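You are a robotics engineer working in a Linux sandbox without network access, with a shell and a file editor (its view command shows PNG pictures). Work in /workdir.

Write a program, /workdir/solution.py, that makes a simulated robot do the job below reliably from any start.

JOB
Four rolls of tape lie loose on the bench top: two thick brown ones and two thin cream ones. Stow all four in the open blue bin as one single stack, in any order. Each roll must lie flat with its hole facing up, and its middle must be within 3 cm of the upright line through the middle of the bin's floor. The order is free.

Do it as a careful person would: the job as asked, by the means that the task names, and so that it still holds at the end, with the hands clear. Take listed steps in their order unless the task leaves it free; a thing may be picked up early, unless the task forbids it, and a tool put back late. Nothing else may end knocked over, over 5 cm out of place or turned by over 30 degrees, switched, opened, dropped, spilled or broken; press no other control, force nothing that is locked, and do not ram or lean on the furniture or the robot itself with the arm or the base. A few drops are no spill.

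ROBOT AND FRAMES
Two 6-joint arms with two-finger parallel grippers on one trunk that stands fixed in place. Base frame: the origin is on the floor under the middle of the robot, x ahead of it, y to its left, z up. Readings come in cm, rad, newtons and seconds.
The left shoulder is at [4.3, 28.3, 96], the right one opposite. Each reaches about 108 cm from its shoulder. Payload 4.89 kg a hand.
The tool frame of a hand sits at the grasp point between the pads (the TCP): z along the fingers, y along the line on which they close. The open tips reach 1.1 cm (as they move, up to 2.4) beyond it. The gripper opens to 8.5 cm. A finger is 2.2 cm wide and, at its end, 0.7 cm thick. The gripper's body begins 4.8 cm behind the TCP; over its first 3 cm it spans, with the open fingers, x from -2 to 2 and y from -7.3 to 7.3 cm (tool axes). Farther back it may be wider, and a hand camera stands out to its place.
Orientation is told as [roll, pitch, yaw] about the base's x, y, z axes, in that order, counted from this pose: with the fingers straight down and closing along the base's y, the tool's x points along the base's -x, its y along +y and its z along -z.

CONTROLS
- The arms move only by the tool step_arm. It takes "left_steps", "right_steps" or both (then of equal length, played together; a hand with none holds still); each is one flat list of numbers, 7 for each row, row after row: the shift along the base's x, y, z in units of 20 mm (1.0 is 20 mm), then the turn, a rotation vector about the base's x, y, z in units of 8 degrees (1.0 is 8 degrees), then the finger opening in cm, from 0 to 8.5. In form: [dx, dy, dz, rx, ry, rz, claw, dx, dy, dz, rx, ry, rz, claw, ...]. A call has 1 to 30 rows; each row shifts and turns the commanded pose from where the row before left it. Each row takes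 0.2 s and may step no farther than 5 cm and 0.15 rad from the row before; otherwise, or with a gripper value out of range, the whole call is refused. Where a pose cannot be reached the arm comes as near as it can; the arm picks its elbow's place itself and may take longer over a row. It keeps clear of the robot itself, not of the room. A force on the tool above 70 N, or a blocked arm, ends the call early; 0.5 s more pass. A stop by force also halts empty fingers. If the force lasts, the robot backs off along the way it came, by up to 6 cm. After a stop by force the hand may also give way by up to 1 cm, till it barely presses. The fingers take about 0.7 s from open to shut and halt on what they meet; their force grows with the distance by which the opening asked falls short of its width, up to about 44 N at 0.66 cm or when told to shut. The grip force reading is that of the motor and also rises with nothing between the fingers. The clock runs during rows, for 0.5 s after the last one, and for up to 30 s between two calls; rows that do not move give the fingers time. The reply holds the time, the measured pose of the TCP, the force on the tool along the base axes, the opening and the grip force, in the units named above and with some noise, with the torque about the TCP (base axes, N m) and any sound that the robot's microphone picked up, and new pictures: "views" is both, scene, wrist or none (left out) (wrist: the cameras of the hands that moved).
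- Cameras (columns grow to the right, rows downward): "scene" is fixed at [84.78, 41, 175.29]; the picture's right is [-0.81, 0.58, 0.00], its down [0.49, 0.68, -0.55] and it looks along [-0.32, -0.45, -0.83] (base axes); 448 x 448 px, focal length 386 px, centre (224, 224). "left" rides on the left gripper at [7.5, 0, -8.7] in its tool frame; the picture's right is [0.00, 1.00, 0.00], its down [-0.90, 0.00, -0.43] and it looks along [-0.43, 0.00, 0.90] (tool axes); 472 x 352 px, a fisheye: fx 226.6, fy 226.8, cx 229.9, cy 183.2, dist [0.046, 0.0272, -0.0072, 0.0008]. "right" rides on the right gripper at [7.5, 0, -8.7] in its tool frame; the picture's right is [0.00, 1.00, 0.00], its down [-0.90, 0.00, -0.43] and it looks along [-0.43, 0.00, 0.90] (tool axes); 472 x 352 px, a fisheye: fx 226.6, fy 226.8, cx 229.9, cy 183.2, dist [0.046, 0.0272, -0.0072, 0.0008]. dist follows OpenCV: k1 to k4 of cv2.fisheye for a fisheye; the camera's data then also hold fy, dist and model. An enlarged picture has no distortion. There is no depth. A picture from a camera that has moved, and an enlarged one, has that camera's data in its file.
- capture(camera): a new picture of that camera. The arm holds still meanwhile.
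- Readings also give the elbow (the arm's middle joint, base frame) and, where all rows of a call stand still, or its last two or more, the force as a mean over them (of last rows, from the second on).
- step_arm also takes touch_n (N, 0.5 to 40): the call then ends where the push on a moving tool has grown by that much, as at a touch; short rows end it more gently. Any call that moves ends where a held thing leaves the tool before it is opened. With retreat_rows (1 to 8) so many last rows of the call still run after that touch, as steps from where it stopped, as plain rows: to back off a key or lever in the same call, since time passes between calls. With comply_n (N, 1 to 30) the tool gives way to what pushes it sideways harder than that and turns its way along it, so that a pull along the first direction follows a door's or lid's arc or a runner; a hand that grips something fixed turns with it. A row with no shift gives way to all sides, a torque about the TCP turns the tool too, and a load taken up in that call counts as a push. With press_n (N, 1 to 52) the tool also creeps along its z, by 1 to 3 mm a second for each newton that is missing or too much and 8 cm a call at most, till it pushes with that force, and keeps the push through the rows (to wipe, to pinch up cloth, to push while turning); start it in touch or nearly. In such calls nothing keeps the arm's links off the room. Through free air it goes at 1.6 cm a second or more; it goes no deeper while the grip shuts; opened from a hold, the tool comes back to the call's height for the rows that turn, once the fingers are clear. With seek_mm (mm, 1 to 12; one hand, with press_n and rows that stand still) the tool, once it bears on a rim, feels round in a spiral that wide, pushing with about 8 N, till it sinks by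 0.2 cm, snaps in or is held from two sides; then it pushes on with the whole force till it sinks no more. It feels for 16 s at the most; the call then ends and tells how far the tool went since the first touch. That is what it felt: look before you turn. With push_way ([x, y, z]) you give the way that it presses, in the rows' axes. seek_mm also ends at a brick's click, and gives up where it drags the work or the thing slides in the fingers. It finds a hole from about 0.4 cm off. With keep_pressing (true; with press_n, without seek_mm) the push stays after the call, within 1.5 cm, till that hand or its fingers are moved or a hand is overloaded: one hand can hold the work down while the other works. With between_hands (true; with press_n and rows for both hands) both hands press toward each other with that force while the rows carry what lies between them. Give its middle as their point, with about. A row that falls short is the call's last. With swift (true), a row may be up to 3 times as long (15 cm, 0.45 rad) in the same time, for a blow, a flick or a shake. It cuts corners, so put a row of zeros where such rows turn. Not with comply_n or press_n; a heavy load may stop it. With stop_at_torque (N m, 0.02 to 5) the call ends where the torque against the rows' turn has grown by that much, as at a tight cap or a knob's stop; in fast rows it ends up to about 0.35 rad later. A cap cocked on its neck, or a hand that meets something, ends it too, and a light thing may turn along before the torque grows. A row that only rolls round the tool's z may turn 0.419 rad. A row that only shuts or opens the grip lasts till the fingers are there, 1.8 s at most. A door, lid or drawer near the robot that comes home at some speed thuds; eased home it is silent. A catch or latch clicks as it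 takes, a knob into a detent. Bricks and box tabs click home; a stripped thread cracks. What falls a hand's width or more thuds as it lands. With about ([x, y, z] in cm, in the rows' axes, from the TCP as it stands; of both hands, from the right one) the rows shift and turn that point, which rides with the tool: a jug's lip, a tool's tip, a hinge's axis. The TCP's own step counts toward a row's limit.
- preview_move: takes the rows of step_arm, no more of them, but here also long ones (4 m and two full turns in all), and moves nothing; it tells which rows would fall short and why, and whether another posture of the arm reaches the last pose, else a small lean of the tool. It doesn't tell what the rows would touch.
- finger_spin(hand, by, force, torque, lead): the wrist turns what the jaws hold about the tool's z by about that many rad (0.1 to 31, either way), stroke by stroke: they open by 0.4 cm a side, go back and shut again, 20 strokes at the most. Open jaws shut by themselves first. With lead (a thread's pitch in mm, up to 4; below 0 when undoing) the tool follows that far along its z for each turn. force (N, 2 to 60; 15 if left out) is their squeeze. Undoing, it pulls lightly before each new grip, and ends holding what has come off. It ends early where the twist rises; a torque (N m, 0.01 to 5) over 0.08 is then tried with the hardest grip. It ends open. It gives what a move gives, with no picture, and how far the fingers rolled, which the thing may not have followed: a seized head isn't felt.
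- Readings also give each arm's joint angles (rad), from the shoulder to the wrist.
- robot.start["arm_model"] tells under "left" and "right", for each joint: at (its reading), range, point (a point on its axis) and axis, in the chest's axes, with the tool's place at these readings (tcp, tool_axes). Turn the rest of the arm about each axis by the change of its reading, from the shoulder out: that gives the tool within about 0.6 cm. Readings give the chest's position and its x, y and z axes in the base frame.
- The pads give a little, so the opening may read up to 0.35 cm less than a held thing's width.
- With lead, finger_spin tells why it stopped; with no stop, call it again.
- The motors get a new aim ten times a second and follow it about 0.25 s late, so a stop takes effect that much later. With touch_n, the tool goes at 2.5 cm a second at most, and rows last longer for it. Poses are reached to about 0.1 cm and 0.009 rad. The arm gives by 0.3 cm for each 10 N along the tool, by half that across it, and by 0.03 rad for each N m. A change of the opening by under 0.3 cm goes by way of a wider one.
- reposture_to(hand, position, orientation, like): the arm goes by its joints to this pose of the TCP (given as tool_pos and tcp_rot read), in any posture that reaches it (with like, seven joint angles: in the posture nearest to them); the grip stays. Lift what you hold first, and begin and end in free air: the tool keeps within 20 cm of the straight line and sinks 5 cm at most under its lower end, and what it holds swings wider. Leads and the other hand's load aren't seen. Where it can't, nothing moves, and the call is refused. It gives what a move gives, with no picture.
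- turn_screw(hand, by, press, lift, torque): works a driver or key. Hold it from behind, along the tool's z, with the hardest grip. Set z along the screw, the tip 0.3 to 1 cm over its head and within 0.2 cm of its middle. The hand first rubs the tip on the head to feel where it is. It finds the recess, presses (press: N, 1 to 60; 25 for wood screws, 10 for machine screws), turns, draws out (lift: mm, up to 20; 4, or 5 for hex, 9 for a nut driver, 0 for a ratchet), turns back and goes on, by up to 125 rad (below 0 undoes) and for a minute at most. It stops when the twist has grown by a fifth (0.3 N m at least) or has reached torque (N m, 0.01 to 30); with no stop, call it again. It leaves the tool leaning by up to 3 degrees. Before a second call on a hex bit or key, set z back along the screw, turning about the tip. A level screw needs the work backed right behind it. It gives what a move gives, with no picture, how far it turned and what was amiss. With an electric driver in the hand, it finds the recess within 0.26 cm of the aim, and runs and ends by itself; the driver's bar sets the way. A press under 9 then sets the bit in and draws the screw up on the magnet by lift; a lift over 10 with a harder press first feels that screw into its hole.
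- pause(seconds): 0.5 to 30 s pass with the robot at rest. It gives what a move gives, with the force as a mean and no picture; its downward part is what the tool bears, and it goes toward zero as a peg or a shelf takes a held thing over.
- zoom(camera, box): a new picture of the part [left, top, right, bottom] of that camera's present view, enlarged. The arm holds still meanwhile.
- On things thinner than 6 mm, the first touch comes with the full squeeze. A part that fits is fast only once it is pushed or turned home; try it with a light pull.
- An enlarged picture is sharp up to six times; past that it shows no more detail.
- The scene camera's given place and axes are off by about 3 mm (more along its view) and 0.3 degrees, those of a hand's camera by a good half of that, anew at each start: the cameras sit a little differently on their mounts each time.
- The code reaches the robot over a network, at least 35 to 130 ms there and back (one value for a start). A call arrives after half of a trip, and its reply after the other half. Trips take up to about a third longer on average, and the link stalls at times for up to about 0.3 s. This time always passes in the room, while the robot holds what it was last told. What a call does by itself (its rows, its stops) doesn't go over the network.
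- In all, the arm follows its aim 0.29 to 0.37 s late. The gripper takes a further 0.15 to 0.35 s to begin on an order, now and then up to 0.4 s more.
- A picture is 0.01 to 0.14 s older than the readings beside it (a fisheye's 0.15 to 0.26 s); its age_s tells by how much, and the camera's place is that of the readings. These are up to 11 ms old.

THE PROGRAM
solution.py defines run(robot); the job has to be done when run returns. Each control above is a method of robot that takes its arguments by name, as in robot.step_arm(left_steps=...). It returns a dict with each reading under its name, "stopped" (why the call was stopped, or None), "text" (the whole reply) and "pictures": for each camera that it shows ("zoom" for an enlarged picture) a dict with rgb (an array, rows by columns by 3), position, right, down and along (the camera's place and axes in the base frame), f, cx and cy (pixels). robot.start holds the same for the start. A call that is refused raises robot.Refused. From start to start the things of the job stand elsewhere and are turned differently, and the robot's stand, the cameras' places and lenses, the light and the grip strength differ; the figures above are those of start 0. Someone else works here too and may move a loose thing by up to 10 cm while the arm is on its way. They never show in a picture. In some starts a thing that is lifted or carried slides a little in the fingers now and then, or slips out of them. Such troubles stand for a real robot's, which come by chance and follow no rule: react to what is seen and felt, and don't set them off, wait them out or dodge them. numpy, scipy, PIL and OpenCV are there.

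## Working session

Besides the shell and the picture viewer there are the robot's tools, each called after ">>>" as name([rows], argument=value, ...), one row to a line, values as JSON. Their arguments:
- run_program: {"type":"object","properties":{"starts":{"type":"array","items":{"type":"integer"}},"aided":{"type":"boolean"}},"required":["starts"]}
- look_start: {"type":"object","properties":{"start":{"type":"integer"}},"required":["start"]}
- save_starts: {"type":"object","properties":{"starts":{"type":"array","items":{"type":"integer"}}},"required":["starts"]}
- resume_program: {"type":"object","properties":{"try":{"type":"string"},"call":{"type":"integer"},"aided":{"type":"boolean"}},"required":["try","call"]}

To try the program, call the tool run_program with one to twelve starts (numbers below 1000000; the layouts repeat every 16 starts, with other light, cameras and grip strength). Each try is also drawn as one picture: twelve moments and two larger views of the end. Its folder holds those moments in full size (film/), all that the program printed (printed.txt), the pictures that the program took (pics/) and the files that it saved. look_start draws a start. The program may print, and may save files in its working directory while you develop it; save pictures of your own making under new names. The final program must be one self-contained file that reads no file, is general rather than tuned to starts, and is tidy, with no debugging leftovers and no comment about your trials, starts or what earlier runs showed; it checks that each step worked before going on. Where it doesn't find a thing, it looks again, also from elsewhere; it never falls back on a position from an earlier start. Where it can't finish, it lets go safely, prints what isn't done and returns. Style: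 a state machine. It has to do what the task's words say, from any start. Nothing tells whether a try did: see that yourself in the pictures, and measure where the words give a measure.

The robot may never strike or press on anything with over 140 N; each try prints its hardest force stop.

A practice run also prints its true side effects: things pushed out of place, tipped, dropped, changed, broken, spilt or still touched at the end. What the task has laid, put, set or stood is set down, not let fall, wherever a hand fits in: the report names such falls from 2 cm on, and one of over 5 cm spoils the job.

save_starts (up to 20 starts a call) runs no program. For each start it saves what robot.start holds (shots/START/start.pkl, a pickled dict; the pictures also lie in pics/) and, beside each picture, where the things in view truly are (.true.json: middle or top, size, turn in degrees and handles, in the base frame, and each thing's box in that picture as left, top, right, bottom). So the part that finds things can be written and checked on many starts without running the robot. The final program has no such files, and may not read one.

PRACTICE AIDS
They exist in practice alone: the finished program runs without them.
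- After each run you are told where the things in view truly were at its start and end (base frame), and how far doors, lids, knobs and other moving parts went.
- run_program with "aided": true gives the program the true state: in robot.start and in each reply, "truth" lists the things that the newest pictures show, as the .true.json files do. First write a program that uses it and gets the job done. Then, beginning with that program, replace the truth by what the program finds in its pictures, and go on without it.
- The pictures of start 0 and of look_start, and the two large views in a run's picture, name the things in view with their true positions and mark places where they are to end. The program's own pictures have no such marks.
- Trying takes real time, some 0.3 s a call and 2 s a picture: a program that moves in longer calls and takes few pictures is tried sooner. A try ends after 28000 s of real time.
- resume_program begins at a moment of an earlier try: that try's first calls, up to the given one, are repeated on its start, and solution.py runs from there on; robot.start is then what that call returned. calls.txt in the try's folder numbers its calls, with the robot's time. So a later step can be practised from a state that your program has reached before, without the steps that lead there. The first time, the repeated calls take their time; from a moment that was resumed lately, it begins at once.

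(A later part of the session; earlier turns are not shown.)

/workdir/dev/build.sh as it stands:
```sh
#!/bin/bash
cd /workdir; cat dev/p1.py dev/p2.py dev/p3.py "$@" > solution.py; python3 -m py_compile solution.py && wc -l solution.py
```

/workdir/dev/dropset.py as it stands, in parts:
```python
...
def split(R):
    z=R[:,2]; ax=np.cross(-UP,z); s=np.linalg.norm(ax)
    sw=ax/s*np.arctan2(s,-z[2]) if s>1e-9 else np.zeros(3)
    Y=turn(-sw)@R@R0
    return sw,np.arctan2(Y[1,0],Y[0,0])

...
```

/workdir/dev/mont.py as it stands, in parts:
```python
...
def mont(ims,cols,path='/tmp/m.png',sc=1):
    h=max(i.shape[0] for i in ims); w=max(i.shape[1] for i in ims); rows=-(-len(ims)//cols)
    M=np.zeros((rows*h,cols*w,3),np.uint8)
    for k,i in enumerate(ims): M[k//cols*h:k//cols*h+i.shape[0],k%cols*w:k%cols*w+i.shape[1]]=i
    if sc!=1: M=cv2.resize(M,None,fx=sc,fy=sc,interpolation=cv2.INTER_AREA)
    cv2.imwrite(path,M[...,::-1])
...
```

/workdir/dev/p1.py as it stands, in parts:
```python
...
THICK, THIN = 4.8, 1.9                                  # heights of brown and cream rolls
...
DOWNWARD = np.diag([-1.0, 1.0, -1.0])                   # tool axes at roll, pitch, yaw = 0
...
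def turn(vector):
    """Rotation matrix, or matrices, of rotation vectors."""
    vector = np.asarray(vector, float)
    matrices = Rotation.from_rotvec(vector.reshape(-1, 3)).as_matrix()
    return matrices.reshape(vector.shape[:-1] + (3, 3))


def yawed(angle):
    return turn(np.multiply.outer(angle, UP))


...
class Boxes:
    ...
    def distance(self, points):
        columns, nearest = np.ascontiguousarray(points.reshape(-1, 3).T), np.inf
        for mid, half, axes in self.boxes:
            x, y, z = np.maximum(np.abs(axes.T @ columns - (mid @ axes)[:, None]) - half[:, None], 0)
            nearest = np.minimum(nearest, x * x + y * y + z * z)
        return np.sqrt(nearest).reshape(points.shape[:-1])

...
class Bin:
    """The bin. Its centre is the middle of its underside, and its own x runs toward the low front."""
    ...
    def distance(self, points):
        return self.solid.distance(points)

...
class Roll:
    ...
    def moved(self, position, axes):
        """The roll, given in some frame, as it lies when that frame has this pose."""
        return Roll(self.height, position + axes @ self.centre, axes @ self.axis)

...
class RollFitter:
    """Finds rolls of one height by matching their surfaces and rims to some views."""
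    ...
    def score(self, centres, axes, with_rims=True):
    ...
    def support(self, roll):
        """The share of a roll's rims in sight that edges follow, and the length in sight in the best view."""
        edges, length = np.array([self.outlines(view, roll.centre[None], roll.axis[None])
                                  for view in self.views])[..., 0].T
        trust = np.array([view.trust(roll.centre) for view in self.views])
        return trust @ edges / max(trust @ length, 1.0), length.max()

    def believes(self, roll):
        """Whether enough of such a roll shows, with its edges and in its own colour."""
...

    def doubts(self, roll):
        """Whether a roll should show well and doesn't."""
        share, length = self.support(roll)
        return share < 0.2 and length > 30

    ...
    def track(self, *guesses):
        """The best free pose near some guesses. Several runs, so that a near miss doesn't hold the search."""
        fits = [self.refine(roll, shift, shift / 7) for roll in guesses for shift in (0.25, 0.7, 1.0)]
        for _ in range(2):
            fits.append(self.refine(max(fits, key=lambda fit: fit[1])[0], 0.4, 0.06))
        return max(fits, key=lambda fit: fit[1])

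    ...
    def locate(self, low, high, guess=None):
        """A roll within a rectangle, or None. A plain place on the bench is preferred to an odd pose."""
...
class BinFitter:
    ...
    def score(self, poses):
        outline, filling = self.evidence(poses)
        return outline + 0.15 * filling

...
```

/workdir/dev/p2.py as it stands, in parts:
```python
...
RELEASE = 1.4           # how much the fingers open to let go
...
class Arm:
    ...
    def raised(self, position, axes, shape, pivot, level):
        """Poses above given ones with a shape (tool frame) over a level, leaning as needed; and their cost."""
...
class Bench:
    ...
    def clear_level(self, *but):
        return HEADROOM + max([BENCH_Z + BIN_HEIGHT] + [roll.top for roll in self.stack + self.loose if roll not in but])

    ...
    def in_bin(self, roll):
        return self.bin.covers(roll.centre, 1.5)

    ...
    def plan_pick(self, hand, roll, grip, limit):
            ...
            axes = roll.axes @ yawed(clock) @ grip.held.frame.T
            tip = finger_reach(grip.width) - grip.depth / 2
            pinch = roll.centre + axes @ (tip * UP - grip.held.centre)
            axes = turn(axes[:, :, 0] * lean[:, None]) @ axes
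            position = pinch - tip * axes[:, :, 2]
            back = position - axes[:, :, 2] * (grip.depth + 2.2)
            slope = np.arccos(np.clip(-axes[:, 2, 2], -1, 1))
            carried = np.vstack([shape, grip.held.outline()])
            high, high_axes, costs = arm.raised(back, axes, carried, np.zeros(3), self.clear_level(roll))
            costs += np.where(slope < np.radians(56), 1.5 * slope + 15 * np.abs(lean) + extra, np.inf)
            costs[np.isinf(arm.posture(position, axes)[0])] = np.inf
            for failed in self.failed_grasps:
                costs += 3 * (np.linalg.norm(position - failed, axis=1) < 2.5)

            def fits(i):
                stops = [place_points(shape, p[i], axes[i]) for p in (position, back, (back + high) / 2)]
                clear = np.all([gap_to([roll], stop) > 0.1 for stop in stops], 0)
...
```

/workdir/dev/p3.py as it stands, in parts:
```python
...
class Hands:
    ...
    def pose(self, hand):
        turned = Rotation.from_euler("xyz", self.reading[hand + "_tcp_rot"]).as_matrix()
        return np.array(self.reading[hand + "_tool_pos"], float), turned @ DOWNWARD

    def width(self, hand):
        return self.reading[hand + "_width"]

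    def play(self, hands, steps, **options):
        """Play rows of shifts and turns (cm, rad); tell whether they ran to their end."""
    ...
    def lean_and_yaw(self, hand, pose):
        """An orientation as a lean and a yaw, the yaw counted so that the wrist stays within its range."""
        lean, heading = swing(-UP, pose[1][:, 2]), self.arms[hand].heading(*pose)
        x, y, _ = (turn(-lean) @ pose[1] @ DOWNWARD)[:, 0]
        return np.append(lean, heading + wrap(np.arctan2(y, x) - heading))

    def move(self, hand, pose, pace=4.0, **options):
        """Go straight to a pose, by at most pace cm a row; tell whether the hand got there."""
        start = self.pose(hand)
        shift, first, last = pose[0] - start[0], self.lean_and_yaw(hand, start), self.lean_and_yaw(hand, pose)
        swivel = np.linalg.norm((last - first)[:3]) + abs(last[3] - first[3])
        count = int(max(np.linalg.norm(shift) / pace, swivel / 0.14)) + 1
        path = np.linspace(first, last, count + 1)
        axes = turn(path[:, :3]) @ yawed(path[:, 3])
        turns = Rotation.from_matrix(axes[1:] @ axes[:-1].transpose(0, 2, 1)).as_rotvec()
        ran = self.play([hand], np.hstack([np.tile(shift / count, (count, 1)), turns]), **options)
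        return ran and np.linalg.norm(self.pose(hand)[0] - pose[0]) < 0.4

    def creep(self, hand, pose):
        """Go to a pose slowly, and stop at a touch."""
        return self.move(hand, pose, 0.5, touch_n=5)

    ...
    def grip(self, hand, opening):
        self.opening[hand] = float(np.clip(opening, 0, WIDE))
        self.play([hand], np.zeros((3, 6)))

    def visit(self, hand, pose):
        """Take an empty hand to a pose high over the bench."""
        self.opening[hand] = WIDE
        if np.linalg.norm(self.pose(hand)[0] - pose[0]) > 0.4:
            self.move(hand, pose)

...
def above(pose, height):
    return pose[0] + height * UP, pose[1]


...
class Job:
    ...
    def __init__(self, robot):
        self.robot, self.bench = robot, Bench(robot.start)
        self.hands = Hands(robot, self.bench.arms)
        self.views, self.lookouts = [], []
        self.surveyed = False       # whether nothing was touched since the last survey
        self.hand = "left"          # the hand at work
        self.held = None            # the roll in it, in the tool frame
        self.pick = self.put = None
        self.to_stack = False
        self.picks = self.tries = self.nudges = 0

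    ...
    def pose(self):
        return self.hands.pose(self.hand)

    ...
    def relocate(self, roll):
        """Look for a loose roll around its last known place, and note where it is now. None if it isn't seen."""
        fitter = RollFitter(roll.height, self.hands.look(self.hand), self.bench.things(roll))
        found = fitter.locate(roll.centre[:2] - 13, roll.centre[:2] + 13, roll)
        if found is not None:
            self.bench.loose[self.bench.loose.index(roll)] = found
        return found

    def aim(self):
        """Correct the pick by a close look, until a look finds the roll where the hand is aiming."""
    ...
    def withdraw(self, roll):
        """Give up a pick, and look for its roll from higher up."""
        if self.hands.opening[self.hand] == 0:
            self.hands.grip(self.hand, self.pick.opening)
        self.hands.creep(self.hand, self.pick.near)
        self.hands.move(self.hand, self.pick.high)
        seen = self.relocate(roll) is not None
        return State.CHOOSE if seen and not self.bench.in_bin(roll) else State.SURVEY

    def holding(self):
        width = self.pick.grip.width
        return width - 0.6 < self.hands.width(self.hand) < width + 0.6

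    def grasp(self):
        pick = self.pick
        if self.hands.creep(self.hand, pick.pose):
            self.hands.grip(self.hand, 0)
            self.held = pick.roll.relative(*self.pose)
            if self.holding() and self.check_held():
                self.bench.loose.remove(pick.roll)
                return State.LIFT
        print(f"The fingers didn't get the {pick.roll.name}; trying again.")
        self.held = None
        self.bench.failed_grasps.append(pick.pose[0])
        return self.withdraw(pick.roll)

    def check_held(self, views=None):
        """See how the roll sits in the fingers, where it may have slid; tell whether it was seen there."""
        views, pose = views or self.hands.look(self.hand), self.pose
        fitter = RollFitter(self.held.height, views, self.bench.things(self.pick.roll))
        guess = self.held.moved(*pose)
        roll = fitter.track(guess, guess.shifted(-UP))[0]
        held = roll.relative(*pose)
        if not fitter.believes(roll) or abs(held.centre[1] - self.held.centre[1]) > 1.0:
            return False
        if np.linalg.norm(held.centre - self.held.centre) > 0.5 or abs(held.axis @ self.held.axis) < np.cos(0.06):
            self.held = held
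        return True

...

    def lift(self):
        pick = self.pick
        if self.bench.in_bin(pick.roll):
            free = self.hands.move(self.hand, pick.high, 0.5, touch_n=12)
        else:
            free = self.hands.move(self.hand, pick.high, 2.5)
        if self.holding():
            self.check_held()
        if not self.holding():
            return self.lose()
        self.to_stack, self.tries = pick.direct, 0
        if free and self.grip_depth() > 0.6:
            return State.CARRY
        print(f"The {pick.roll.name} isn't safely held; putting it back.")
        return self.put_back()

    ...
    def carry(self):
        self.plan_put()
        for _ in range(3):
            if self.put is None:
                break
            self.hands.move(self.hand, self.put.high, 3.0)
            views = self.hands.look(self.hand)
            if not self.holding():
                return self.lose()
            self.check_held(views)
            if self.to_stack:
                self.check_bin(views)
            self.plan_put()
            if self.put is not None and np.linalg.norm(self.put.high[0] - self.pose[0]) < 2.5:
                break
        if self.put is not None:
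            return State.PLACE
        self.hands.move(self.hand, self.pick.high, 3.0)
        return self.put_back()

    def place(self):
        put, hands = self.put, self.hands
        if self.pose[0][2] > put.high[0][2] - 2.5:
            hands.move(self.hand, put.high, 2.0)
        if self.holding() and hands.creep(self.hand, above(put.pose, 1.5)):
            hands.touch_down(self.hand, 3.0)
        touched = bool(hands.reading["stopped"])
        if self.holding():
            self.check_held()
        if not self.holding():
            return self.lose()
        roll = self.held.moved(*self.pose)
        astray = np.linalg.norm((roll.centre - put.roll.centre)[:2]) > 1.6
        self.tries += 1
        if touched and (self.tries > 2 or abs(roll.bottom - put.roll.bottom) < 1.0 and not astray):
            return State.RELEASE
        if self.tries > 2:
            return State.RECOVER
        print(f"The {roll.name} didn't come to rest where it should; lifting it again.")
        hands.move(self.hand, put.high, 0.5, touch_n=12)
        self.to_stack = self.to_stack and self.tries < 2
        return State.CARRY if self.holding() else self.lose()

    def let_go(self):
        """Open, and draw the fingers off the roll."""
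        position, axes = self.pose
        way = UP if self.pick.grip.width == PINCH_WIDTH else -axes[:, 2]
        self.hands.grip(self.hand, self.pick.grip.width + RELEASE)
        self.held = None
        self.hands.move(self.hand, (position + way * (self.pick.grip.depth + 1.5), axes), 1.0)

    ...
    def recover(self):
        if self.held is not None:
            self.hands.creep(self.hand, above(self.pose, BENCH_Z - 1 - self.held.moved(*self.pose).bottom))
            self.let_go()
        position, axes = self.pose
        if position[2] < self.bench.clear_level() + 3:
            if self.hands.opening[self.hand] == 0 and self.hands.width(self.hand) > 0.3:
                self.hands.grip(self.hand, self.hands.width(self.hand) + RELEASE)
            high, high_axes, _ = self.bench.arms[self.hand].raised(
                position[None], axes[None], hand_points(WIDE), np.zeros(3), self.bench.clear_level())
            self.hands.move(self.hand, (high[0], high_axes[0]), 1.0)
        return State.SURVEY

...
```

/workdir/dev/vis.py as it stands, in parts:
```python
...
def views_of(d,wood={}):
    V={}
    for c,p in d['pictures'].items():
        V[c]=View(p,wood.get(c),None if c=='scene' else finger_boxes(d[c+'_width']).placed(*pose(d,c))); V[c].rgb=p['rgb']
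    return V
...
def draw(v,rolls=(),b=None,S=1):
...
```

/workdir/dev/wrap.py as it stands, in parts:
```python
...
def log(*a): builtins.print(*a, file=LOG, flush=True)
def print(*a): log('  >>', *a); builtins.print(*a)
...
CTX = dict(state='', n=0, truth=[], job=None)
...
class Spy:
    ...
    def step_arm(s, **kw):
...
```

```bash
cd /workdir; cat > dev/t8.py <<'E'
from vis import *
R='runs/007_start47/'
wood={c:v.wood for c,v in views_of(pickle.load(open(R+'003_survey.pkl','rb'))).items()}
V=[]
for f in ('027_find_bin','029_find_bin','031_find_bin'): V+=list(views_of(pickle.load(open(R+f+'.pkl','rb')),wood).values())
b=Bin(77.2,-14.2,np.radians(155)); r0=RollFitter(THICK,V,[b]).locate(b.centre[:2]-15,b.centre[:2]+15); print(r0)
ims=[draw(v,[r0],b) for v in V[:2]]
for f in ('035_aim','038_aim'):
    d=pickle.load(open(R+f+'.pkl','rb')); v=list(views_of(d,wood).values())
    F=RollFitter(THICK,v,[b]); r=F.locate(r0.centre[:2]-13,r0.centre[:2]+13,r0); t,s=F.track(r0)
    print(f,r,'\n  track',t,s,F.support(t),F.believes(t),'prior',F.score(r0.centre[None],r0.axis[None]),F.support(r0))
    ims.append(draw(v[0],[r0],b))
mont(ims,2)
E
PYTHONPATH=dev python3 dev/t8.py; grep -B4 -A1 "safely" runs/007_start3[56]/log.txt | cut -c1-200; grep -c . runs/007_start33/log.txt; grep -e "-> SURVEY" -e "-> RECOVER" -B2 runs/007_start33/log.txt | cut -c1-200
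```

```text
runs/007_start35/log.txt-#67 t196 choose -> APPROACH [1.0s] left 1.9@[83.1, 20.5, 91.0]/0 w1.55 d1.65 slope 0 cost 1.1 direct True
runs/007_start35/log.txt-#69 t207 approach -> AIM [0.0s] 
runs/007_start35/log.txt-#71 t209 aim -> GRASP [0.6s] 1.9@[83.0, 20.5, 91.0]/0(err [-0.1, 0.1, -0.0] true tilt 0)
runs/007_start35/log.txt-#74 t215 grasp -> LIFT [0.7s] 1.9@[83.0, 20.5, 91.0]/0(err [-0.0, -0.1, -0.0] true tilt 0) depth 1.6 w 1.59
runs/007_start35/log.txt:  >> The cream roll isn't safely held; putting it back.
runs/007_start35/log.txt-#76 t219 lift -> PLACE [0.7s] 1.9@[83.1, 20.1, 106.5]/0(err [-0.0, -0.1, 0.0] true tilt 0) depth 1.6 w 1.59
--
runs/007_start36/log.txt-#57 t152 choose -> APPROACH [0.4s] left 1.9@[79.7, 28.6, 91.0]/0 w1.55 d1.65 slope 0 cost 0.7 direct True
runs/007_start36/log.txt-#59 t162 approach -> AIM [0.0s] 
runs/007_start36/log.txt-#61 t164 aim -> GRASP [0.6s] 1.9@[79.7, 28.8, 91.0]/0(err [-0.0, 0.0, -0.0] true tilt 0)
runs/007_start36/log.txt-#64 t169 grasp -> LIFT [0.6s] 1.9@[79.7, 28.8, 91.0]/0(err [-0.1, 0.0, -0.0] true tilt 0) depth 1.6 w 1.55
runs/007_start36/log.txt:  >> The cream roll isn't safely held; putting it back.
runs/007_start36/log.txt-#66 t173 lift -> PLACE [0.6s] 1.9@[79.9, 28.6, 105.2]/4(err [0.1, 0.0, -0.4] true tilt 4) depth 0.5 w 1.55
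72
#11 t19 find_rolls -> CHOOSE [15.4s] stack  loose 4.8@[66.4, 37.6, 92.4]/0 4.8@[60.6, -29.3, 92.4]/0 1.9@[98.3, -36.4, 91.0]/0 1.9@[90.8, 30.1, 91.0]/0
#11 t19 choose -> APPROACH [5.1s] right 4.8@[60.6, -29.3, 92.4]/0 w1.55 d1.7 slope 0 cost 4.0 direct True
#13 t48 approach -> RECOVER [0.0s] 
#14 t50 recover -> SURVEY [0.0s] 
--
#44 t136 release -> CHOOSE [0.8s] stack 4.8@[75.8, -5.6, 92.8]/0(err [0.1, -0.1, 0.0] true tilt 0) loose 4.8@[66.4, 37.6, 92.4]/0 1.9@[98.3, -36.4, 91.0]/0 1.9@[90.8, 30.0, 91.0]/0
#44 t136 choose -> APPROACH [0.4s] left 4.8@[66.4, 37.6, 92.4]/0 w1.55 d3.2 slope 0 cost 1.9 direct True
#47 t148 approach -> RECOVER [0.0s] 
#48 t150 recover -> SURVEY [0.0s] 
--
#98 t268 release -> CHOOSE [0.4s] stack 4.8@[75.7, -5.7, 92.8]/0 4.8@[75.9, -5.6, 97.6]/0 1.9@[75.8, -5.6, 101.0]/0(err [-0.0, 0.1, -0.0] true tilt 0) loose 1.9@[98.3, -36.4, 91.0]/0
#98 t268 choose -> APPROACH [0.3s] right 1.9@[98.3, -36.4, 91.0]/0 w1.55 d1.65 slope 10 cost 2.2 direct True
#101 t281 approach -> RECOVER [0.0s] 
#102 t284 recover -> SURVEY [0.0s] 
--
#113 t302 find_rolls -> CHOOSE [5.3s] stack 4.8@[75.7, -5.7, 92.8]/0 4.8@[75.9, -5.6, 97.6]/0 1.9@[75.8, -5.8, 101.0]/0(err [-0.0, -0.1, -0.0] true tilt 0) loose 1.9@[98.3, -36.4, 91.0]/0
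#113 t302 choose -> APPROACH [0.4s] right 1.9@[98.3, -36.4, 91.0]/0 w1.55 d1.65 slope 10 cost 2.4 direct True
#115 t316 approach -> RECOVER [0.0s] 
#116 t319 recover -> SURVEY [0.0s] 
--
#143 t380 place -> RELEASE [0.7s] 1.9@[76.2, -5.4, 103.3]/0(err [-0.3, -0.0, 0.4] true tilt 1) depth 1.7 w 1.6
#147 t385 release -> CHOOSE [0.5s] stack 4.8@[75.7, -5.7, 92.8]/0 4.8@[75.9, -5.6, 97.6]/0 1.9@[75.7, -5.8, 101.0]/0 1.9@[76.2, -5.7, 102.9]/0(err [-0.3, -0.3, -0.0] true tilt 0) loose 
#147 t385 choose -> SURVEY [0.0s] 
--
#158 t408 find_rolls -> CHOOSE [1.8s] stack 4.8@[75.7, -5.7, 92.8]/0 4.8@[75.9, -5.6, 97.6]/0 1.9@[75.7, -5.8, 101.0]/0 1.9@[76.5, -5.5, 102.9]/0(err [0.0, -0.1, -0.0] true tilt 0) loose 
#158 t408 choose -> FINISH [0.0s] 
#158 t408 recover -> SURVEY [0.0s] Traceback (most recent call last):
  File "/workdir/dev/t8.py", line 1, in <module>
    from vis import *
  File "/workdir/dev/vis.py", line 2, in <module>
    from p1 import *; from mont import mont
    ^^^^^^^^^^^^^^^^
  File "/workdir/dev/p1.py", line 10, in <module>
    import cv2
ModuleNotFoundError: No module named 'cv2'
```

View /tmp/m.png

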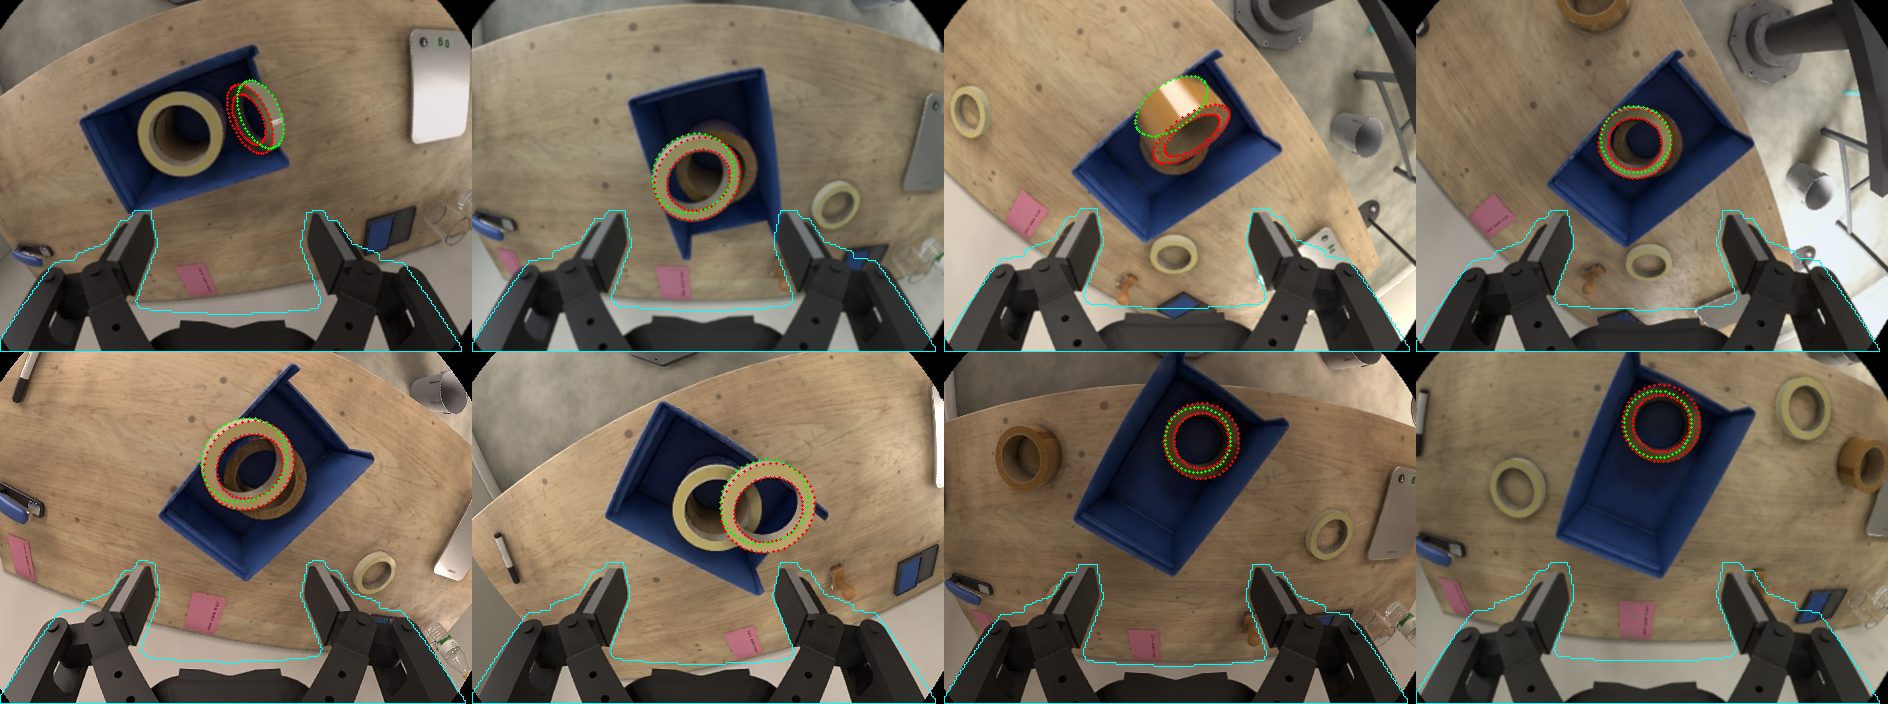

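```bash
cd /workdir; python3 dev/t8.py; python3 - <<'E'
import pickle,glob
for f in ['runs/007_start35/076_lift.pkl','runs/007_start35/074_grasp.pkl','runs/007_start38/077_lift.pkl']:
    d=pickle.load(open(f,'rb')); print(f,{k:v for k,v in d.items() if k.startswith('left_t')})
E
sed -n '10,18p;44,50p;76,80p' runs/007_start33/calls.txt | cut -c1-420
```

```text
Roll(height=4.8, centre=array([ 75.6314484 , -16.13507461,  96.06487073]), axis=array([0.44402987, 0.73979083, 0.50551657]))
035_aim None 
  track Roll(height=4.8, centre=array([ 75.64494027, -16.17587336,  95.92968268]), axis=array([0.46951229, 0.7392029 , 0.48284293])) 19.85192836241326 (np.float64(0.8317930572961354), np.float64(15.815955515416114)) False prior [11.64634062] (np.float64(0.4478961056572434), np.float64(13.960452354389645))
038_aim Roll(height=4.8, centre=array([ 75.74427786, -16.2793716 ,  95.93069339]), axis=array([0.43818088, 0.7457009 , 0.50192399])) 
  track Roll(height=4.8, centre=array([ 75.74483722, -16.2809715 ,  95.93512788]), axis=array([0.43775098, 0.74650406, 0.50110455])) 73.53093638655375 (np.float64(0.7366200331868037), np.float64(65.03096792930873)) True prior [63.19828409] (np.float64(0.5906421630682003), np.float64(65.03096792930873))
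runs/007_start35/076_lift.pkl {'left_tool_pos': [83.11, 24.56, 108.29], 'left_tcp_rot': [0.004, -0.002, -0.002]}
runs/007_start35/074_grasp.pkl {'left_tool_pos': [82.95, 24.99, 92.71], 'left_tcp_rot': [0.0, 0.005, 0.007]}
runs/007_start38/077_lift.pkl {'left_tool_pos': [73.61, 35.14, 109.5], 'left_tcp_rot': [0.003, 0.003, -0.523]}
10 17.9 s step_arm
11 19.0 s step_arm
12 42.0 s step_arm
13 47.5 s step_arm
14 49.7 s step_arm
15 51.8 s step_arm
16 53.6 s step_arm
17 54.6 s step_arm
18 58.9 s step_arm
44 136.4 s step_arm
45 141.1 s step_arm
46 143.2 s step_arm
47 148.1 s step_arm
48 150.3 s step_arm
49 152.1 s step_arm
50 154.2 s step_arm
76 223.1 s step_arm
77 224.8 s step_arm
78 226.0 s step_arm
79 227.1 s step_arm
80 232.0 s step_arm
```

View /tmp/m.png

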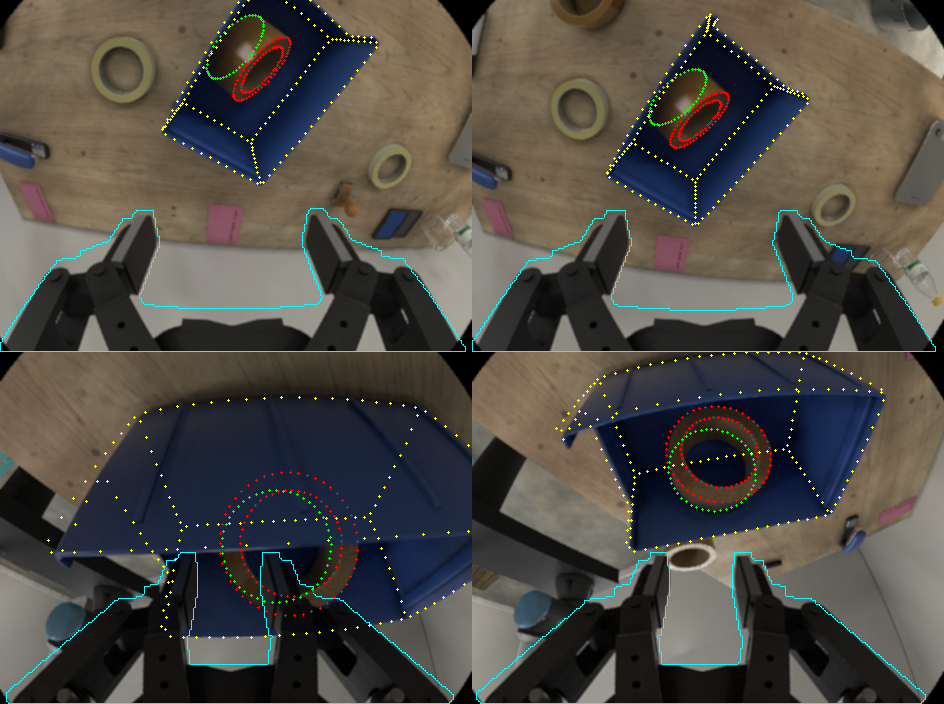

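```bash
cd /workdir; python3 - <<'E'
import pickle,glob
d=pickle.load(open('runs/007_start35/076_lift.pkl','rb')); print(d['text'][:1200])
E
head -c 600 runs/007_start33/calls.txt; ls runs/007_start33 | grep -v pkl
```

```text
time: 218.7
left_tool_pos: [83.11, 24.56, 108.29]
left_tcp_rot: [0.004, -0.002, -0.002]
left_wrist_force: [0.1, 0.4, -0.6]
left_mean force: [0.1, -0.1, -0.96]
left_wrist_torque: [0.0, 0.0, 0.04]
left_width: 1.59
left_finger_force: 30.6
left_joint angles: [0.052, 0.754, 0.0, 0.675, 1.431, 1.574, 0.051]
left_elbow: [35.1, 39.65, 126.93]
right_tool_pos: [47.76, -42.05, 125.91]
right_tcp_rot: [0.007, -0.005, 0.001]
right_wrist_force: [0.0, -0.3, 0.5]
right_mean force: [0.22, 0.02, -0.14]
right_wrist_torque: [0.0, 0.02, 0.02]
right_width: 8.51
right_finger_force: 0.0
right_joint angles: [-0.333, -0.185, 0.0, 1.436, 1.253, 1.562, -0.335]
right_elbow: [-1.21, -38.75, 138.11]
left joints allow a turn about the tool's z of: [2.967, -2.967]
chest position: [-0.01, 0.0, 96.01]
chest axes: [[1.0, 0.0, 0.0], [0.0, 1.0, 0.0], [0.0, 0.0, 1.0]]
1 1.9 s step_arm
2 3.7 s step_arm
3 4.7 s step_arm
4 9.0 s step_arm
5 11.9 s step_arm
6 13.8 s step_arm
7 14.7 s step_arm
8 15.8 s step_arm
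9 16.8 s step_arm
10 17.9 s step_arm
11 19.0 s step_arm
12 42.0 s step_arm
13 47.5 s step_arm
14 49.7 s step_arm
15 51.8 s step_arm
16 53.6 s step_arm
17 54.6 s step_arm
18 58.9 s step_arm
19 61.8 s step_arm
20 63.7 s step_arm
21 64.6 s step_arm
22 65.7 s step_arm
23 66.7 s step_arm
24 67.8 s step_arm
25 68.9 s step_arm
26 93.4 s step_arm
27 98.5 s step_arm
28 99.5 s step_arm
29 101.2 s step_arm
30 103.8 s step_arm
31 105.7 s step_arm
32 106.7 s step_arm
3calls.txt
film
film.png
log.txt
pics
printed.txt
solution.py
```

```bash
cd /workdir; python3 - <<'E'
import re,glob,numpy as np,collections
D=collections.defaultdict(list)
for f in glob.glob('runs/00[345]*/log.txt'):
    for l in open(f):
        m=re.match(r'(\w*)\s+([lr]) t\S+ err \[([^\]]*)\]',l)
        if m and 'stopped' not in l: D[m[1]].append([float(x) for x in m[3].split()])
for k,v in D.items():
    v=np.array(v); n=np.linalg.norm(v,axis=1); print(f'{k:8s}',len(v),'rms',v.std(0).round(2),'p50/p95/max',np.percentile(n,[50,95,100]).round(2))
E
grep err runs/004_start1/log.txt 2>/dev/null | head -24 | cut -c1-120 || ls runs
```

```text
park     69 rms [0.15 0.15 0.15] p50/p95/max [0.18 0.47 0.71]
above    44 rms [0.14 0.17 0.15] p50/p95/max [0.2  0.47 0.66]
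pre      49 rms [0.13 0.15 0.14] p50/p95/max [0.19 0.38 0.56]
down     40 rms [0.11 0.12 0.13] p50/p95/max [0.18 0.37 0.47]
shut     43 rms [0.01 0.02 0.03] p50/p95/max [0.01 0.1  0.17]
lift     40 rms [0.09 0.08 0.11] p50/p95/max [0.13 0.28 0.37]
carry    43 rms [0.12 0.11 0.14] p50/p95/max [0.17 0.33 0.5 ]
lower    31 rms [0.11 0.1  0.14] p50/p95/max [0.2  0.32 0.34]
open     33 rms [0.02 0.03 0.01] p50/p95/max [0.01 0.11 0.12]
up       33 rms [0.11 0.09 0.1 ] p50/p95/max [0.15 0.28 0.46]
DROP     11 rms [0.1  0.07 0.1 ] p50/p95/max [0.16 0.25 0.3 ]
         66 rms [4.21 2.94 1.38] p50/p95/max [ 0.28 13.25 17.1 ]
touch    4 rms [0.06 0.05 0.09] p50/p95/max [0.1  0.18 0.19]
park   l t1.9 err [0.02 0.08 0.03] w 8.52 0.1 F [0.9, -0.4, 1.0] [-0.02, 0.0, -0.02]  
park   r t3.5 err [-0.06  0.09  0.11] w 8.52 0.0 F [-0.7, 0.8, 0.6] [0.02, -0.01, -0.01]  
above  l t7.1 err [-0.06 -0.08  0.05] w 4.03 0.1 F [0.8, 0.3, -0.2] [-0.01, 0.02, -0.02]  
pre    l t8.4 err [-0.03 -0.12  0.12] w 4.03 0.1 F [0.1, 0.4, 0.9] [-0.03, 0.0, 0.03]  
down   l t11.1 err [ 0.05  0.12 -0.07] w 4.03 0.0 F [0.0, 0.4, 0.5] [0.01, 0.01, 0.0]  
shut   l t13.0 err [-0.01 -0.01  0.01] w 1.59 35.9 F [0.6, 0.1, -1.0] [-0.03, -0.05, 0.04]  
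lift   l t15.3 err [ 0.02 -0.07 -0.08] w 1.59 35.9 F [-0.5, 0.8, -1.2] [-0.06, -0.01, 0.03]  
carry  l t19.2 err [-0.13 -0.04  0.21] w 1.59 36.1 F [0.0, 0.3, -1.2] [-0.01, 0.04, 0.03]  
lower  l t25.3 err [-0.05  0.04 -0.28] w 1.59 35.8 F [0.1, -0.4, -1.5] [-0.1, 0.11, 0.02]  
touch  l t28.5 err [-0.05 -0.08  0.74] w 1.59 35.9 F [0.0, 0.2, 0.7] [-0.11, 0.01, 0.03] stopped in row 13 (left hand): 
open   l t30.1 err [ 0.02  0.08 -0.01] w 3.19 0.1 F [1.2, 0.3, 0.7] [0.01, -0.04, -0.02]  
up     l t32.0 err [ 0.11  0.04 -0.03] w 3.19 0.2 F [0.2, -0.6, -0.1] [-0.01, -0.02, -0.02]  
park   l t34.9 err [-0.12 -0.04  0.04] w 8.51 0.0 F [-0.2, -0.3, -0.3] [-0.01, 0.0, 0.02]  
above  r t37.7 err [-0.13 -0.02  0.01] w 4.04 0.0 F [-0.2, 1.1, 0.0] [-0.01, 0.03, 0.02]  
pre    r t38.9 err [ 0.04  0.02 -0.01] w 4.04 0.0 F [-0.4, 0.8, -0.3] [-0.01, -0.03, 0.01]  
down   r t41.4 err [0.05 0.   0.06] w 4.04 0.1 F [-0.2, -0.8, -0.5] [0.03, 0.01, -0.03]  
shut   r t43.3 err [0.   0.   0.01] w 1.58 35.9 F [-0.5, 0.4, 1.3] [-0.05, -0.08, -0.05]  
lift   r t45.5 err [-0.09  0.01 -0.08] w 1.58 35.6 F [-0.1, -0.3, -2.0] [0.04, 0.02, 0.02]  
carry  r t49.0 err [ 0.06 -0.04 -0.01] w 1.58 36.4 F [-0.1, 0.1, -0.8] [0.01, 0.04, -0.02]  
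lower  r t53.1 err [ 0.13  0.03 -0.02] w 1.58 35.5 F [-0.4, -0.1, -1.4] [-0.03, 0.05, 0.01]  
touch  r t55.9 err [-0.02  0.11  0.92] w 1.58 35.3 F [0.1, 0.6, -2.0] [0.01, 0.07, -0.04] stopped in row 11 (right hand)
open   r t57.6 err [ 0.   -0.01  0.  ] w 3.22 0.1 F [-0.7, 0.3, -0.8] [-0.01, -0.02, -0.01]  
up     r t59.1 err [-0.06 -0.04 -0.03] w 3.22 0.1 F [-0.4, -0.4, -0.6] [-0.01, 0.04, 0.01]  
park   r t62.2 err [0.1  0.06 0.  ] w 8.51 0.0 F [-0.7, -0.6, -0.2] [0.0, 0.0, -0.03]  
```

```bash
cd /workdir; for d in runs/007_*; do python3 - "$d" <<'E'
import sys,glob,os,time
fs=glob.glob(sys.argv[1]+'/*.pkl'); t=[os.path.getmtime(f) for f in fs]; print(sys.argv[1],len(fs),time.strftime('%H:%M:%S',time.gmtime(min(t))),round(max(t)-min(t)))
E
done; du -sh runs; df -h /workdir | tail -1; grep -h -e "^#.* find_bin" runs/007*/log.txt | awk '{print $7,$8,$9,$10,$11,$12,$13,$14}' | awk '!s[$5$6]++' | head -14; grep -h -B3 -A1 "isn't where" runs/007_start3[5-9]/log.txt runs/007_start4[0-5]/log.txt | grep -v -e approach -e ">>" -e release -e find_rolls -e "^--"| cut -c1-150
```

```text
runs/007_start33 49 20:17:10 659
runs/007_start35 57 20:17:38 739
runs/007_start36 42 20:17:39 534
runs/007_start37 38 20:17:09 488
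runs/007_start38 50 20:16:36 662
runs/007_start39 34 20:17:44 419
runs/007_start40 40 20:16:38 509
runs/007_start42 32 20:17:03 398
runs/007_start43 55 20:17:03 697
runs/007_start44 34 20:16:35 416
runs/007_start45 34 20:16:33 397
runs/007_start47 186 20:17:44 2520
1.1G	runs
/dev/vda        252G  2.4G   79G   3% /
bin [76.2, -5.3] -162 true [76.3, -5.2] -162
bin [85.0, 5.9] -0 true [85.0, 5.7] 0
bin [66.8, -2.7] 147 true [66.7, -2.6] 147
bin [86.2, -3.6] 42 true [86.0, -3.7] 42
bin [83.4, -1.4] -63 true [83.7, -1.6] -62
bin [76.8, -14.5] 159 true [76.7, -14.8] 159
bin [72.3, -20.1] 9 true [72.4, -20.1] 9
bin [73.9, 1.4] 96 true [73.8, 1.3] 96
bin [78.4, -1.4] 13 true [78.3, -1.3] 13
bin [86.8, -0.3] 177 true [86.6, -0.2] 177
bin [74.6, -2.6] 173 true [75.0, -2.6] 173
bin [77.3, -13.9] 155 true [77.5, -14.0] 155
bin [77.2, -14.2] 155 true [77.4, -14.3] 155
#23 t65 choose -> APPROACH [5.4s] left 4.8@[73.4, -11.5, 92.4]/0 w1.55 d2.6 slope 0 cost 4.0 direct True
#29 t100 aim -> CHOOSE [1.5s] 4.8@[73.4, -11.5, 92.4]/0(err [7.0, -1.6, 0.0] true tilt 0)
#11 t24 choose -> APPROACH [3.9s] right 4.8@[65.2, -27.1, 92.4]/0 w1.55 d3.2 slope 10 cost 2.3 direct True
#18 t59 aim -> CHOOSE [1.9s] 4.8@[65.2, -27.1, 92.4]/0(err [1.0, 8.4, 0.0] true tilt 0)
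#50 t139 choose -> APPROACH [0.7s] right 1.9@[90.3, -25.9, 91.0]/0 w1.55 d1.65 slope 10 cost 1.5 direct True
#57 t155 aim -> CHOOSE [1.4s] 1.9@[90.3, -25.9, 91.0]/0(err [9.0, 2.9, -0.0] true tilt 0)
#11 t21 choose -> APPROACH [2.9s] right 4.8@[78.2, -40.5, 92.4]/0 w1.55 d3.2 slope 10 cost 2.7 direct True
#17 t50 aim -> CHOOSE [1.6s] 4.8@[78.2, -40.5, 92.4]/0(err [-5.8, 1.0, 0.0] true tilt 0)
#10 t18 choose -> APPROACH [5.1s] right 4.8@[59.5, -40.6, 92.4]/0 w1.55 d3.2 slope 10 cost 4.0 direct True
#16 t50 aim -> CHOOSE [1.8s] 4.8@[59.5, -40.6, 92.4]/0(err [-5.7, 7.8, 0.0] true tilt 0)
#11 t17 choose -> APPROACH [4.9s] right 4.8@[64.1, -38.6, 92.4]/0 w1.55 d3.2 slope 10 cost 3.4 direct True
#17 t50 aim -> CHOOSE [1.7s] 4.8@[64.1, -38.6, 92.4]/0(err [-2.2, 5.5, 0.0] true tilt 0)
#91 t257 choose -> APPROACH [0.3s] right 1.9@[81.1, -19.8, 91.0]/0 w1.55 d1.65 slope 0 cost 0.7 direct True
#97 t270 aim -> CHOOSE [1.3s] 1.9@[81.1, -19.8, 91.0]/0(err [9.4, -1.1, -0.0] true tilt 0)
#50 t138 choose -> APPROACH [1.0s] right 1.9@[76.9, -17.0, 91.0]/0 w1.55 d1.65 slope 10 cost 2.1 direct True
#56 t155 aim -> CHOOSE [1.4s] 1.9@[76.9, -17.0, 91.0]/0(err [10.1, -1.0, -0.0] true tilt 0)
#29 t82 choose -> APPROACH [0.3s] left 4.8@[68.7, 22.0, 92.4]/0 w1.55 d3.2 slope 0 cost 1.5 direct True
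#36 t100 aim -> CHOOSE [1.7s] 4.8@[68.7, 22.0, 92.4]/0(err [4.6, -3.6, 0.0] true tilt 0)
```

```bash
cd /workdir; python3 - <<'EOF'
def edit(path, pairs):
    s=open(path).read()
    for a,b in pairs:
        assert s.count(a)==1,(path,a,s.count(a))
        s=s.replace(a,b)
    open(path,'w').write(s)
edit('dev/p1.py',[('''    def doubts(self, roll):''','''    def hides(self, roll):
        """Whether too little of a roll would be in sight to tell anything."""
        return self.support(roll)[1] < 25

    def doubts(self, roll):''')])
edit('dev/p2.py',[("arm.raised(back, axes, carried, np.zeros(3), self.clear_level(roll))","arm.raised(position, axes, carried, grip.held.centre, self.clear_level(roll))")])
edit('dev/p3.py',[
('''    def move(self, hand, pose, pace=4.0, **options):
        """Go straight to a pose, by at most pace cm a row; tell whether the hand got there."""
        start = self.pose(hand)
        shift, first, last = pose[0] - start[0], self.lean_and_yaw(hand, start), self.lean_and_yaw(hand, pose)
        swivel = np.linalg.norm((last - first)[:3]) + abs(last[3] - first[3])
        count = int(max(np.linalg.norm(shift) / pace, swivel / 0.14)) + 1
        path = np.linspace(first, last, count + 1)
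        axes = turn(path[:, :3]) @ yawed(path[:, 3])
        turns = Rotation.from_matrix(axes[1:] @ axes[:-1].transpose(0, 2, 1)).as_rotvec()
        ran = self.play([hand], np.hstack([np.tile(shift / count, (count, 1)), turns]), **options)
        return ran and np.linalg.norm(self.pose(hand)[0] - pose[0]) < 0.4
''','''    def distance(self, hand, pose):
        return np.linalg.norm(self.pose(hand)[0] - pose[0])

    def move(self, hand, pose, pace=4.0, pivot=(0, 0, 0), **options):
        """Go to a pose with a point of the tool on a straight line, pace cm a row; tell whether it got there."""
        ends = self.pose(hand), pose
        first, last = (self.lean_and_yaw(hand, end) for end in ends)
        start, stop = (position + axes @ pivot for position, axes in ends)
        swivel = np.linalg.norm((last - first)[:3]) + abs(last[3] - first[3])
        count = int(max(np.linalg.norm(stop - start) / pace, swivel / 0.14)) + 1
        angles = np.linspace(first, last, count + 1)
        axes = turn(angles[:, :3]) @ yawed(angles[:, 3]) @ DOWNWARD
        shifts = np.diff(np.linspace(start, stop, count + 1) - axes @ pivot, axis=0)
        turns = Rotation.from_matrix(axes[1:] @ axes[:-1].transpose(0, 2, 1)).as_rotvec()
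        return self.play([hand], np.hstack([shifts, turns]), **options) and self.distance(hand, pose) < 1.2
'''),
('''        if np.linalg.norm(self.pose(hand)[0] - pose[0]) > 0.4:
''','''        if self.distance(hand, pose) > 1.2:
'''),
('''        found = fitter.locate(roll.centre[:2] - 13, roll.centre[:2] + 13, roll)
        if found is not None:
            self.bench.loose[self.bench.loose.index(roll)] = found
        return found
''','''        found = fitter.locate(roll.centre[:2] - 13, roll.centre[:2] + 13, roll)
        if found is None:
            return roll if fitter.hides(roll) else None
        self.bench.loose[self.bench.loose.index(roll)] = found
        return found
'''),
('''"""Look for a loose roll around its last known place, and note where it is now. None if it isn't seen."""''','''"""Look for a loose roll around its last known place, and note where it is now. None if it has gone."""'''),
('''        """Give up a pick, and look for its roll from higher up."""
''','''        """Give up a pick, and look for its roll from higher up."""
        self.bench.failed_grasps.append(self.pick.pose[0])
'''),
('''        self.held = None
        self.bench.failed_grasps.append(pick.pose[0])
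        return self.withdraw(pick.roll)
''','''        self.held = None
        return self.withdraw(pick.roll)
'''),
("return width - 0.6 < self.hands.width(self.hand) < width + 0.6","return width - 0.6 < self.hands.width(self.hand) < width + 1.0"),
('''        if self.hands.creep(self.hand, pick.pose):
            self.hands.grip(self.hand, 0)
''','''        around = self.hands.creep(self.hand, pick.pose)
        if not around and self.hands.distance(self.hand, pick.pose) < 0.5:
            position, axes = self.pose
            around = self.hands.move(self.hand, (position - 0.4 * axes[:, 2], axes))
        if around:
            self.hands.grip(self.hand, 0)
'''),
('''        """See how the roll sits in the fingers, where it may have slid; tell whether it was seen there."""''','''        """See how the roll sits in the fingers, where it may have slid. False if it doesn't show as it should."""'''),
('''        guess = self.held.moved(*pose)
''','''        guess = self.held.moved(*pose)
        if fitter.hides(guess):
            return True
'''),
('''    def lift(self):
        pick = self.pick
        if self.bench.in_bin(pick.roll):
            free = self.hands.move(self.hand, pick.high, 0.5, touch_n=12)
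        else:
            free = self.hands.move(self.hand, pick.high, 2.5)
''','''    def bring(self, pose, pace, **options):
        """Move the held roll on a straight line."""
        return self.hands.move(self.hand, pose, pace, self.held.centre, **options)

    def lift(self):
        pick = self.pick
        free = self.bring(pick.high, 0.5, touch_n=12) if self.bench.in_bin(pick.roll) else self.bring(pick.high, 2.5)
'''),
("            self.hands.move(self.hand, self.put.high, 3.0)\n","            self.bring(self.put.high, 3.0)\n"),
("        self.hands.move(self.hand, self.pick.high, 3.0)\n","        self.bring(self.pick.high, 3.0)\n"),
("            hands.move(self.hand, put.high, 2.0)\n        if self.holding() and hands.creep(self.hand, above(put.pose, 1.5)):","            self.bring(put.high, 2.0)\n        if self.holding() and self.bring(above(put.pose, 1.5), 0.5, touch_n=5):"),
("        hands.move(self.hand, put.high, 0.5, touch_n=12)\n","        self.bring(put.high, 0.5, touch_n=12)\n"),
("self.hands.grip(self.hand, self.pick.grip.width + RELEASE)","self.hands.grip(self.hand, self.hands.width(self.hand) + RELEASE)"),
])
EOF
cat > dev/drops.py <<'EOF'
DROP = dict(rng=None, left=3, seen=set())
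def HOOK(spy, kw):
    job = CTX['job']
    if DROP['rng'] is None: DROP['rng'] = np.random.default_rng(int(spy.start['pictures']['scene']['rgb'].sum()))
    rng = DROP['rng']; key = 'left_steps' if 'left_steps' in kw else 'right_steps'
    if job is None or job.held is None or not job.to_stack or CTX['state'] != 'carry' or DROP['left'] == 0: return None
    rows = np.array(kw[key]).reshape(-1, 7)
    if len(rows) < 4 or job.picks in DROP['seen']: return None
    end = job.pose[0] + 2 * rows[:, :3].sum(0)
    if np.linalg.norm(end - job.put.high[0]) > 1: return None
    DROP['seen'].add(job.picks)
    if rng.random() > 0.5: return None
    DROP['left'] -= 1
    left = np.cumsum(np.linalg.norm(rows[::-1, :3], axis=1) * 2)[::-1]
    k = int(np.argmax(left <= max(rng.uniform(0, 19), left[-1])))
    rows[k:, 6] = 3.2
    log('DELIBERATE DROP, stack', len(job.bench.stack), 'cm before end', round(left[k], 1))
    spy.r.step_arm(**{key: rows.ravel().tolist()})
    return {key: [0] * 7 + [0] * 7}
EOF
dev/build.sh dev/wrap.py dev/drops.py; rm -rf runs/007_*/pics runs/006_*/pics
```

```text
1564 solution.py
```

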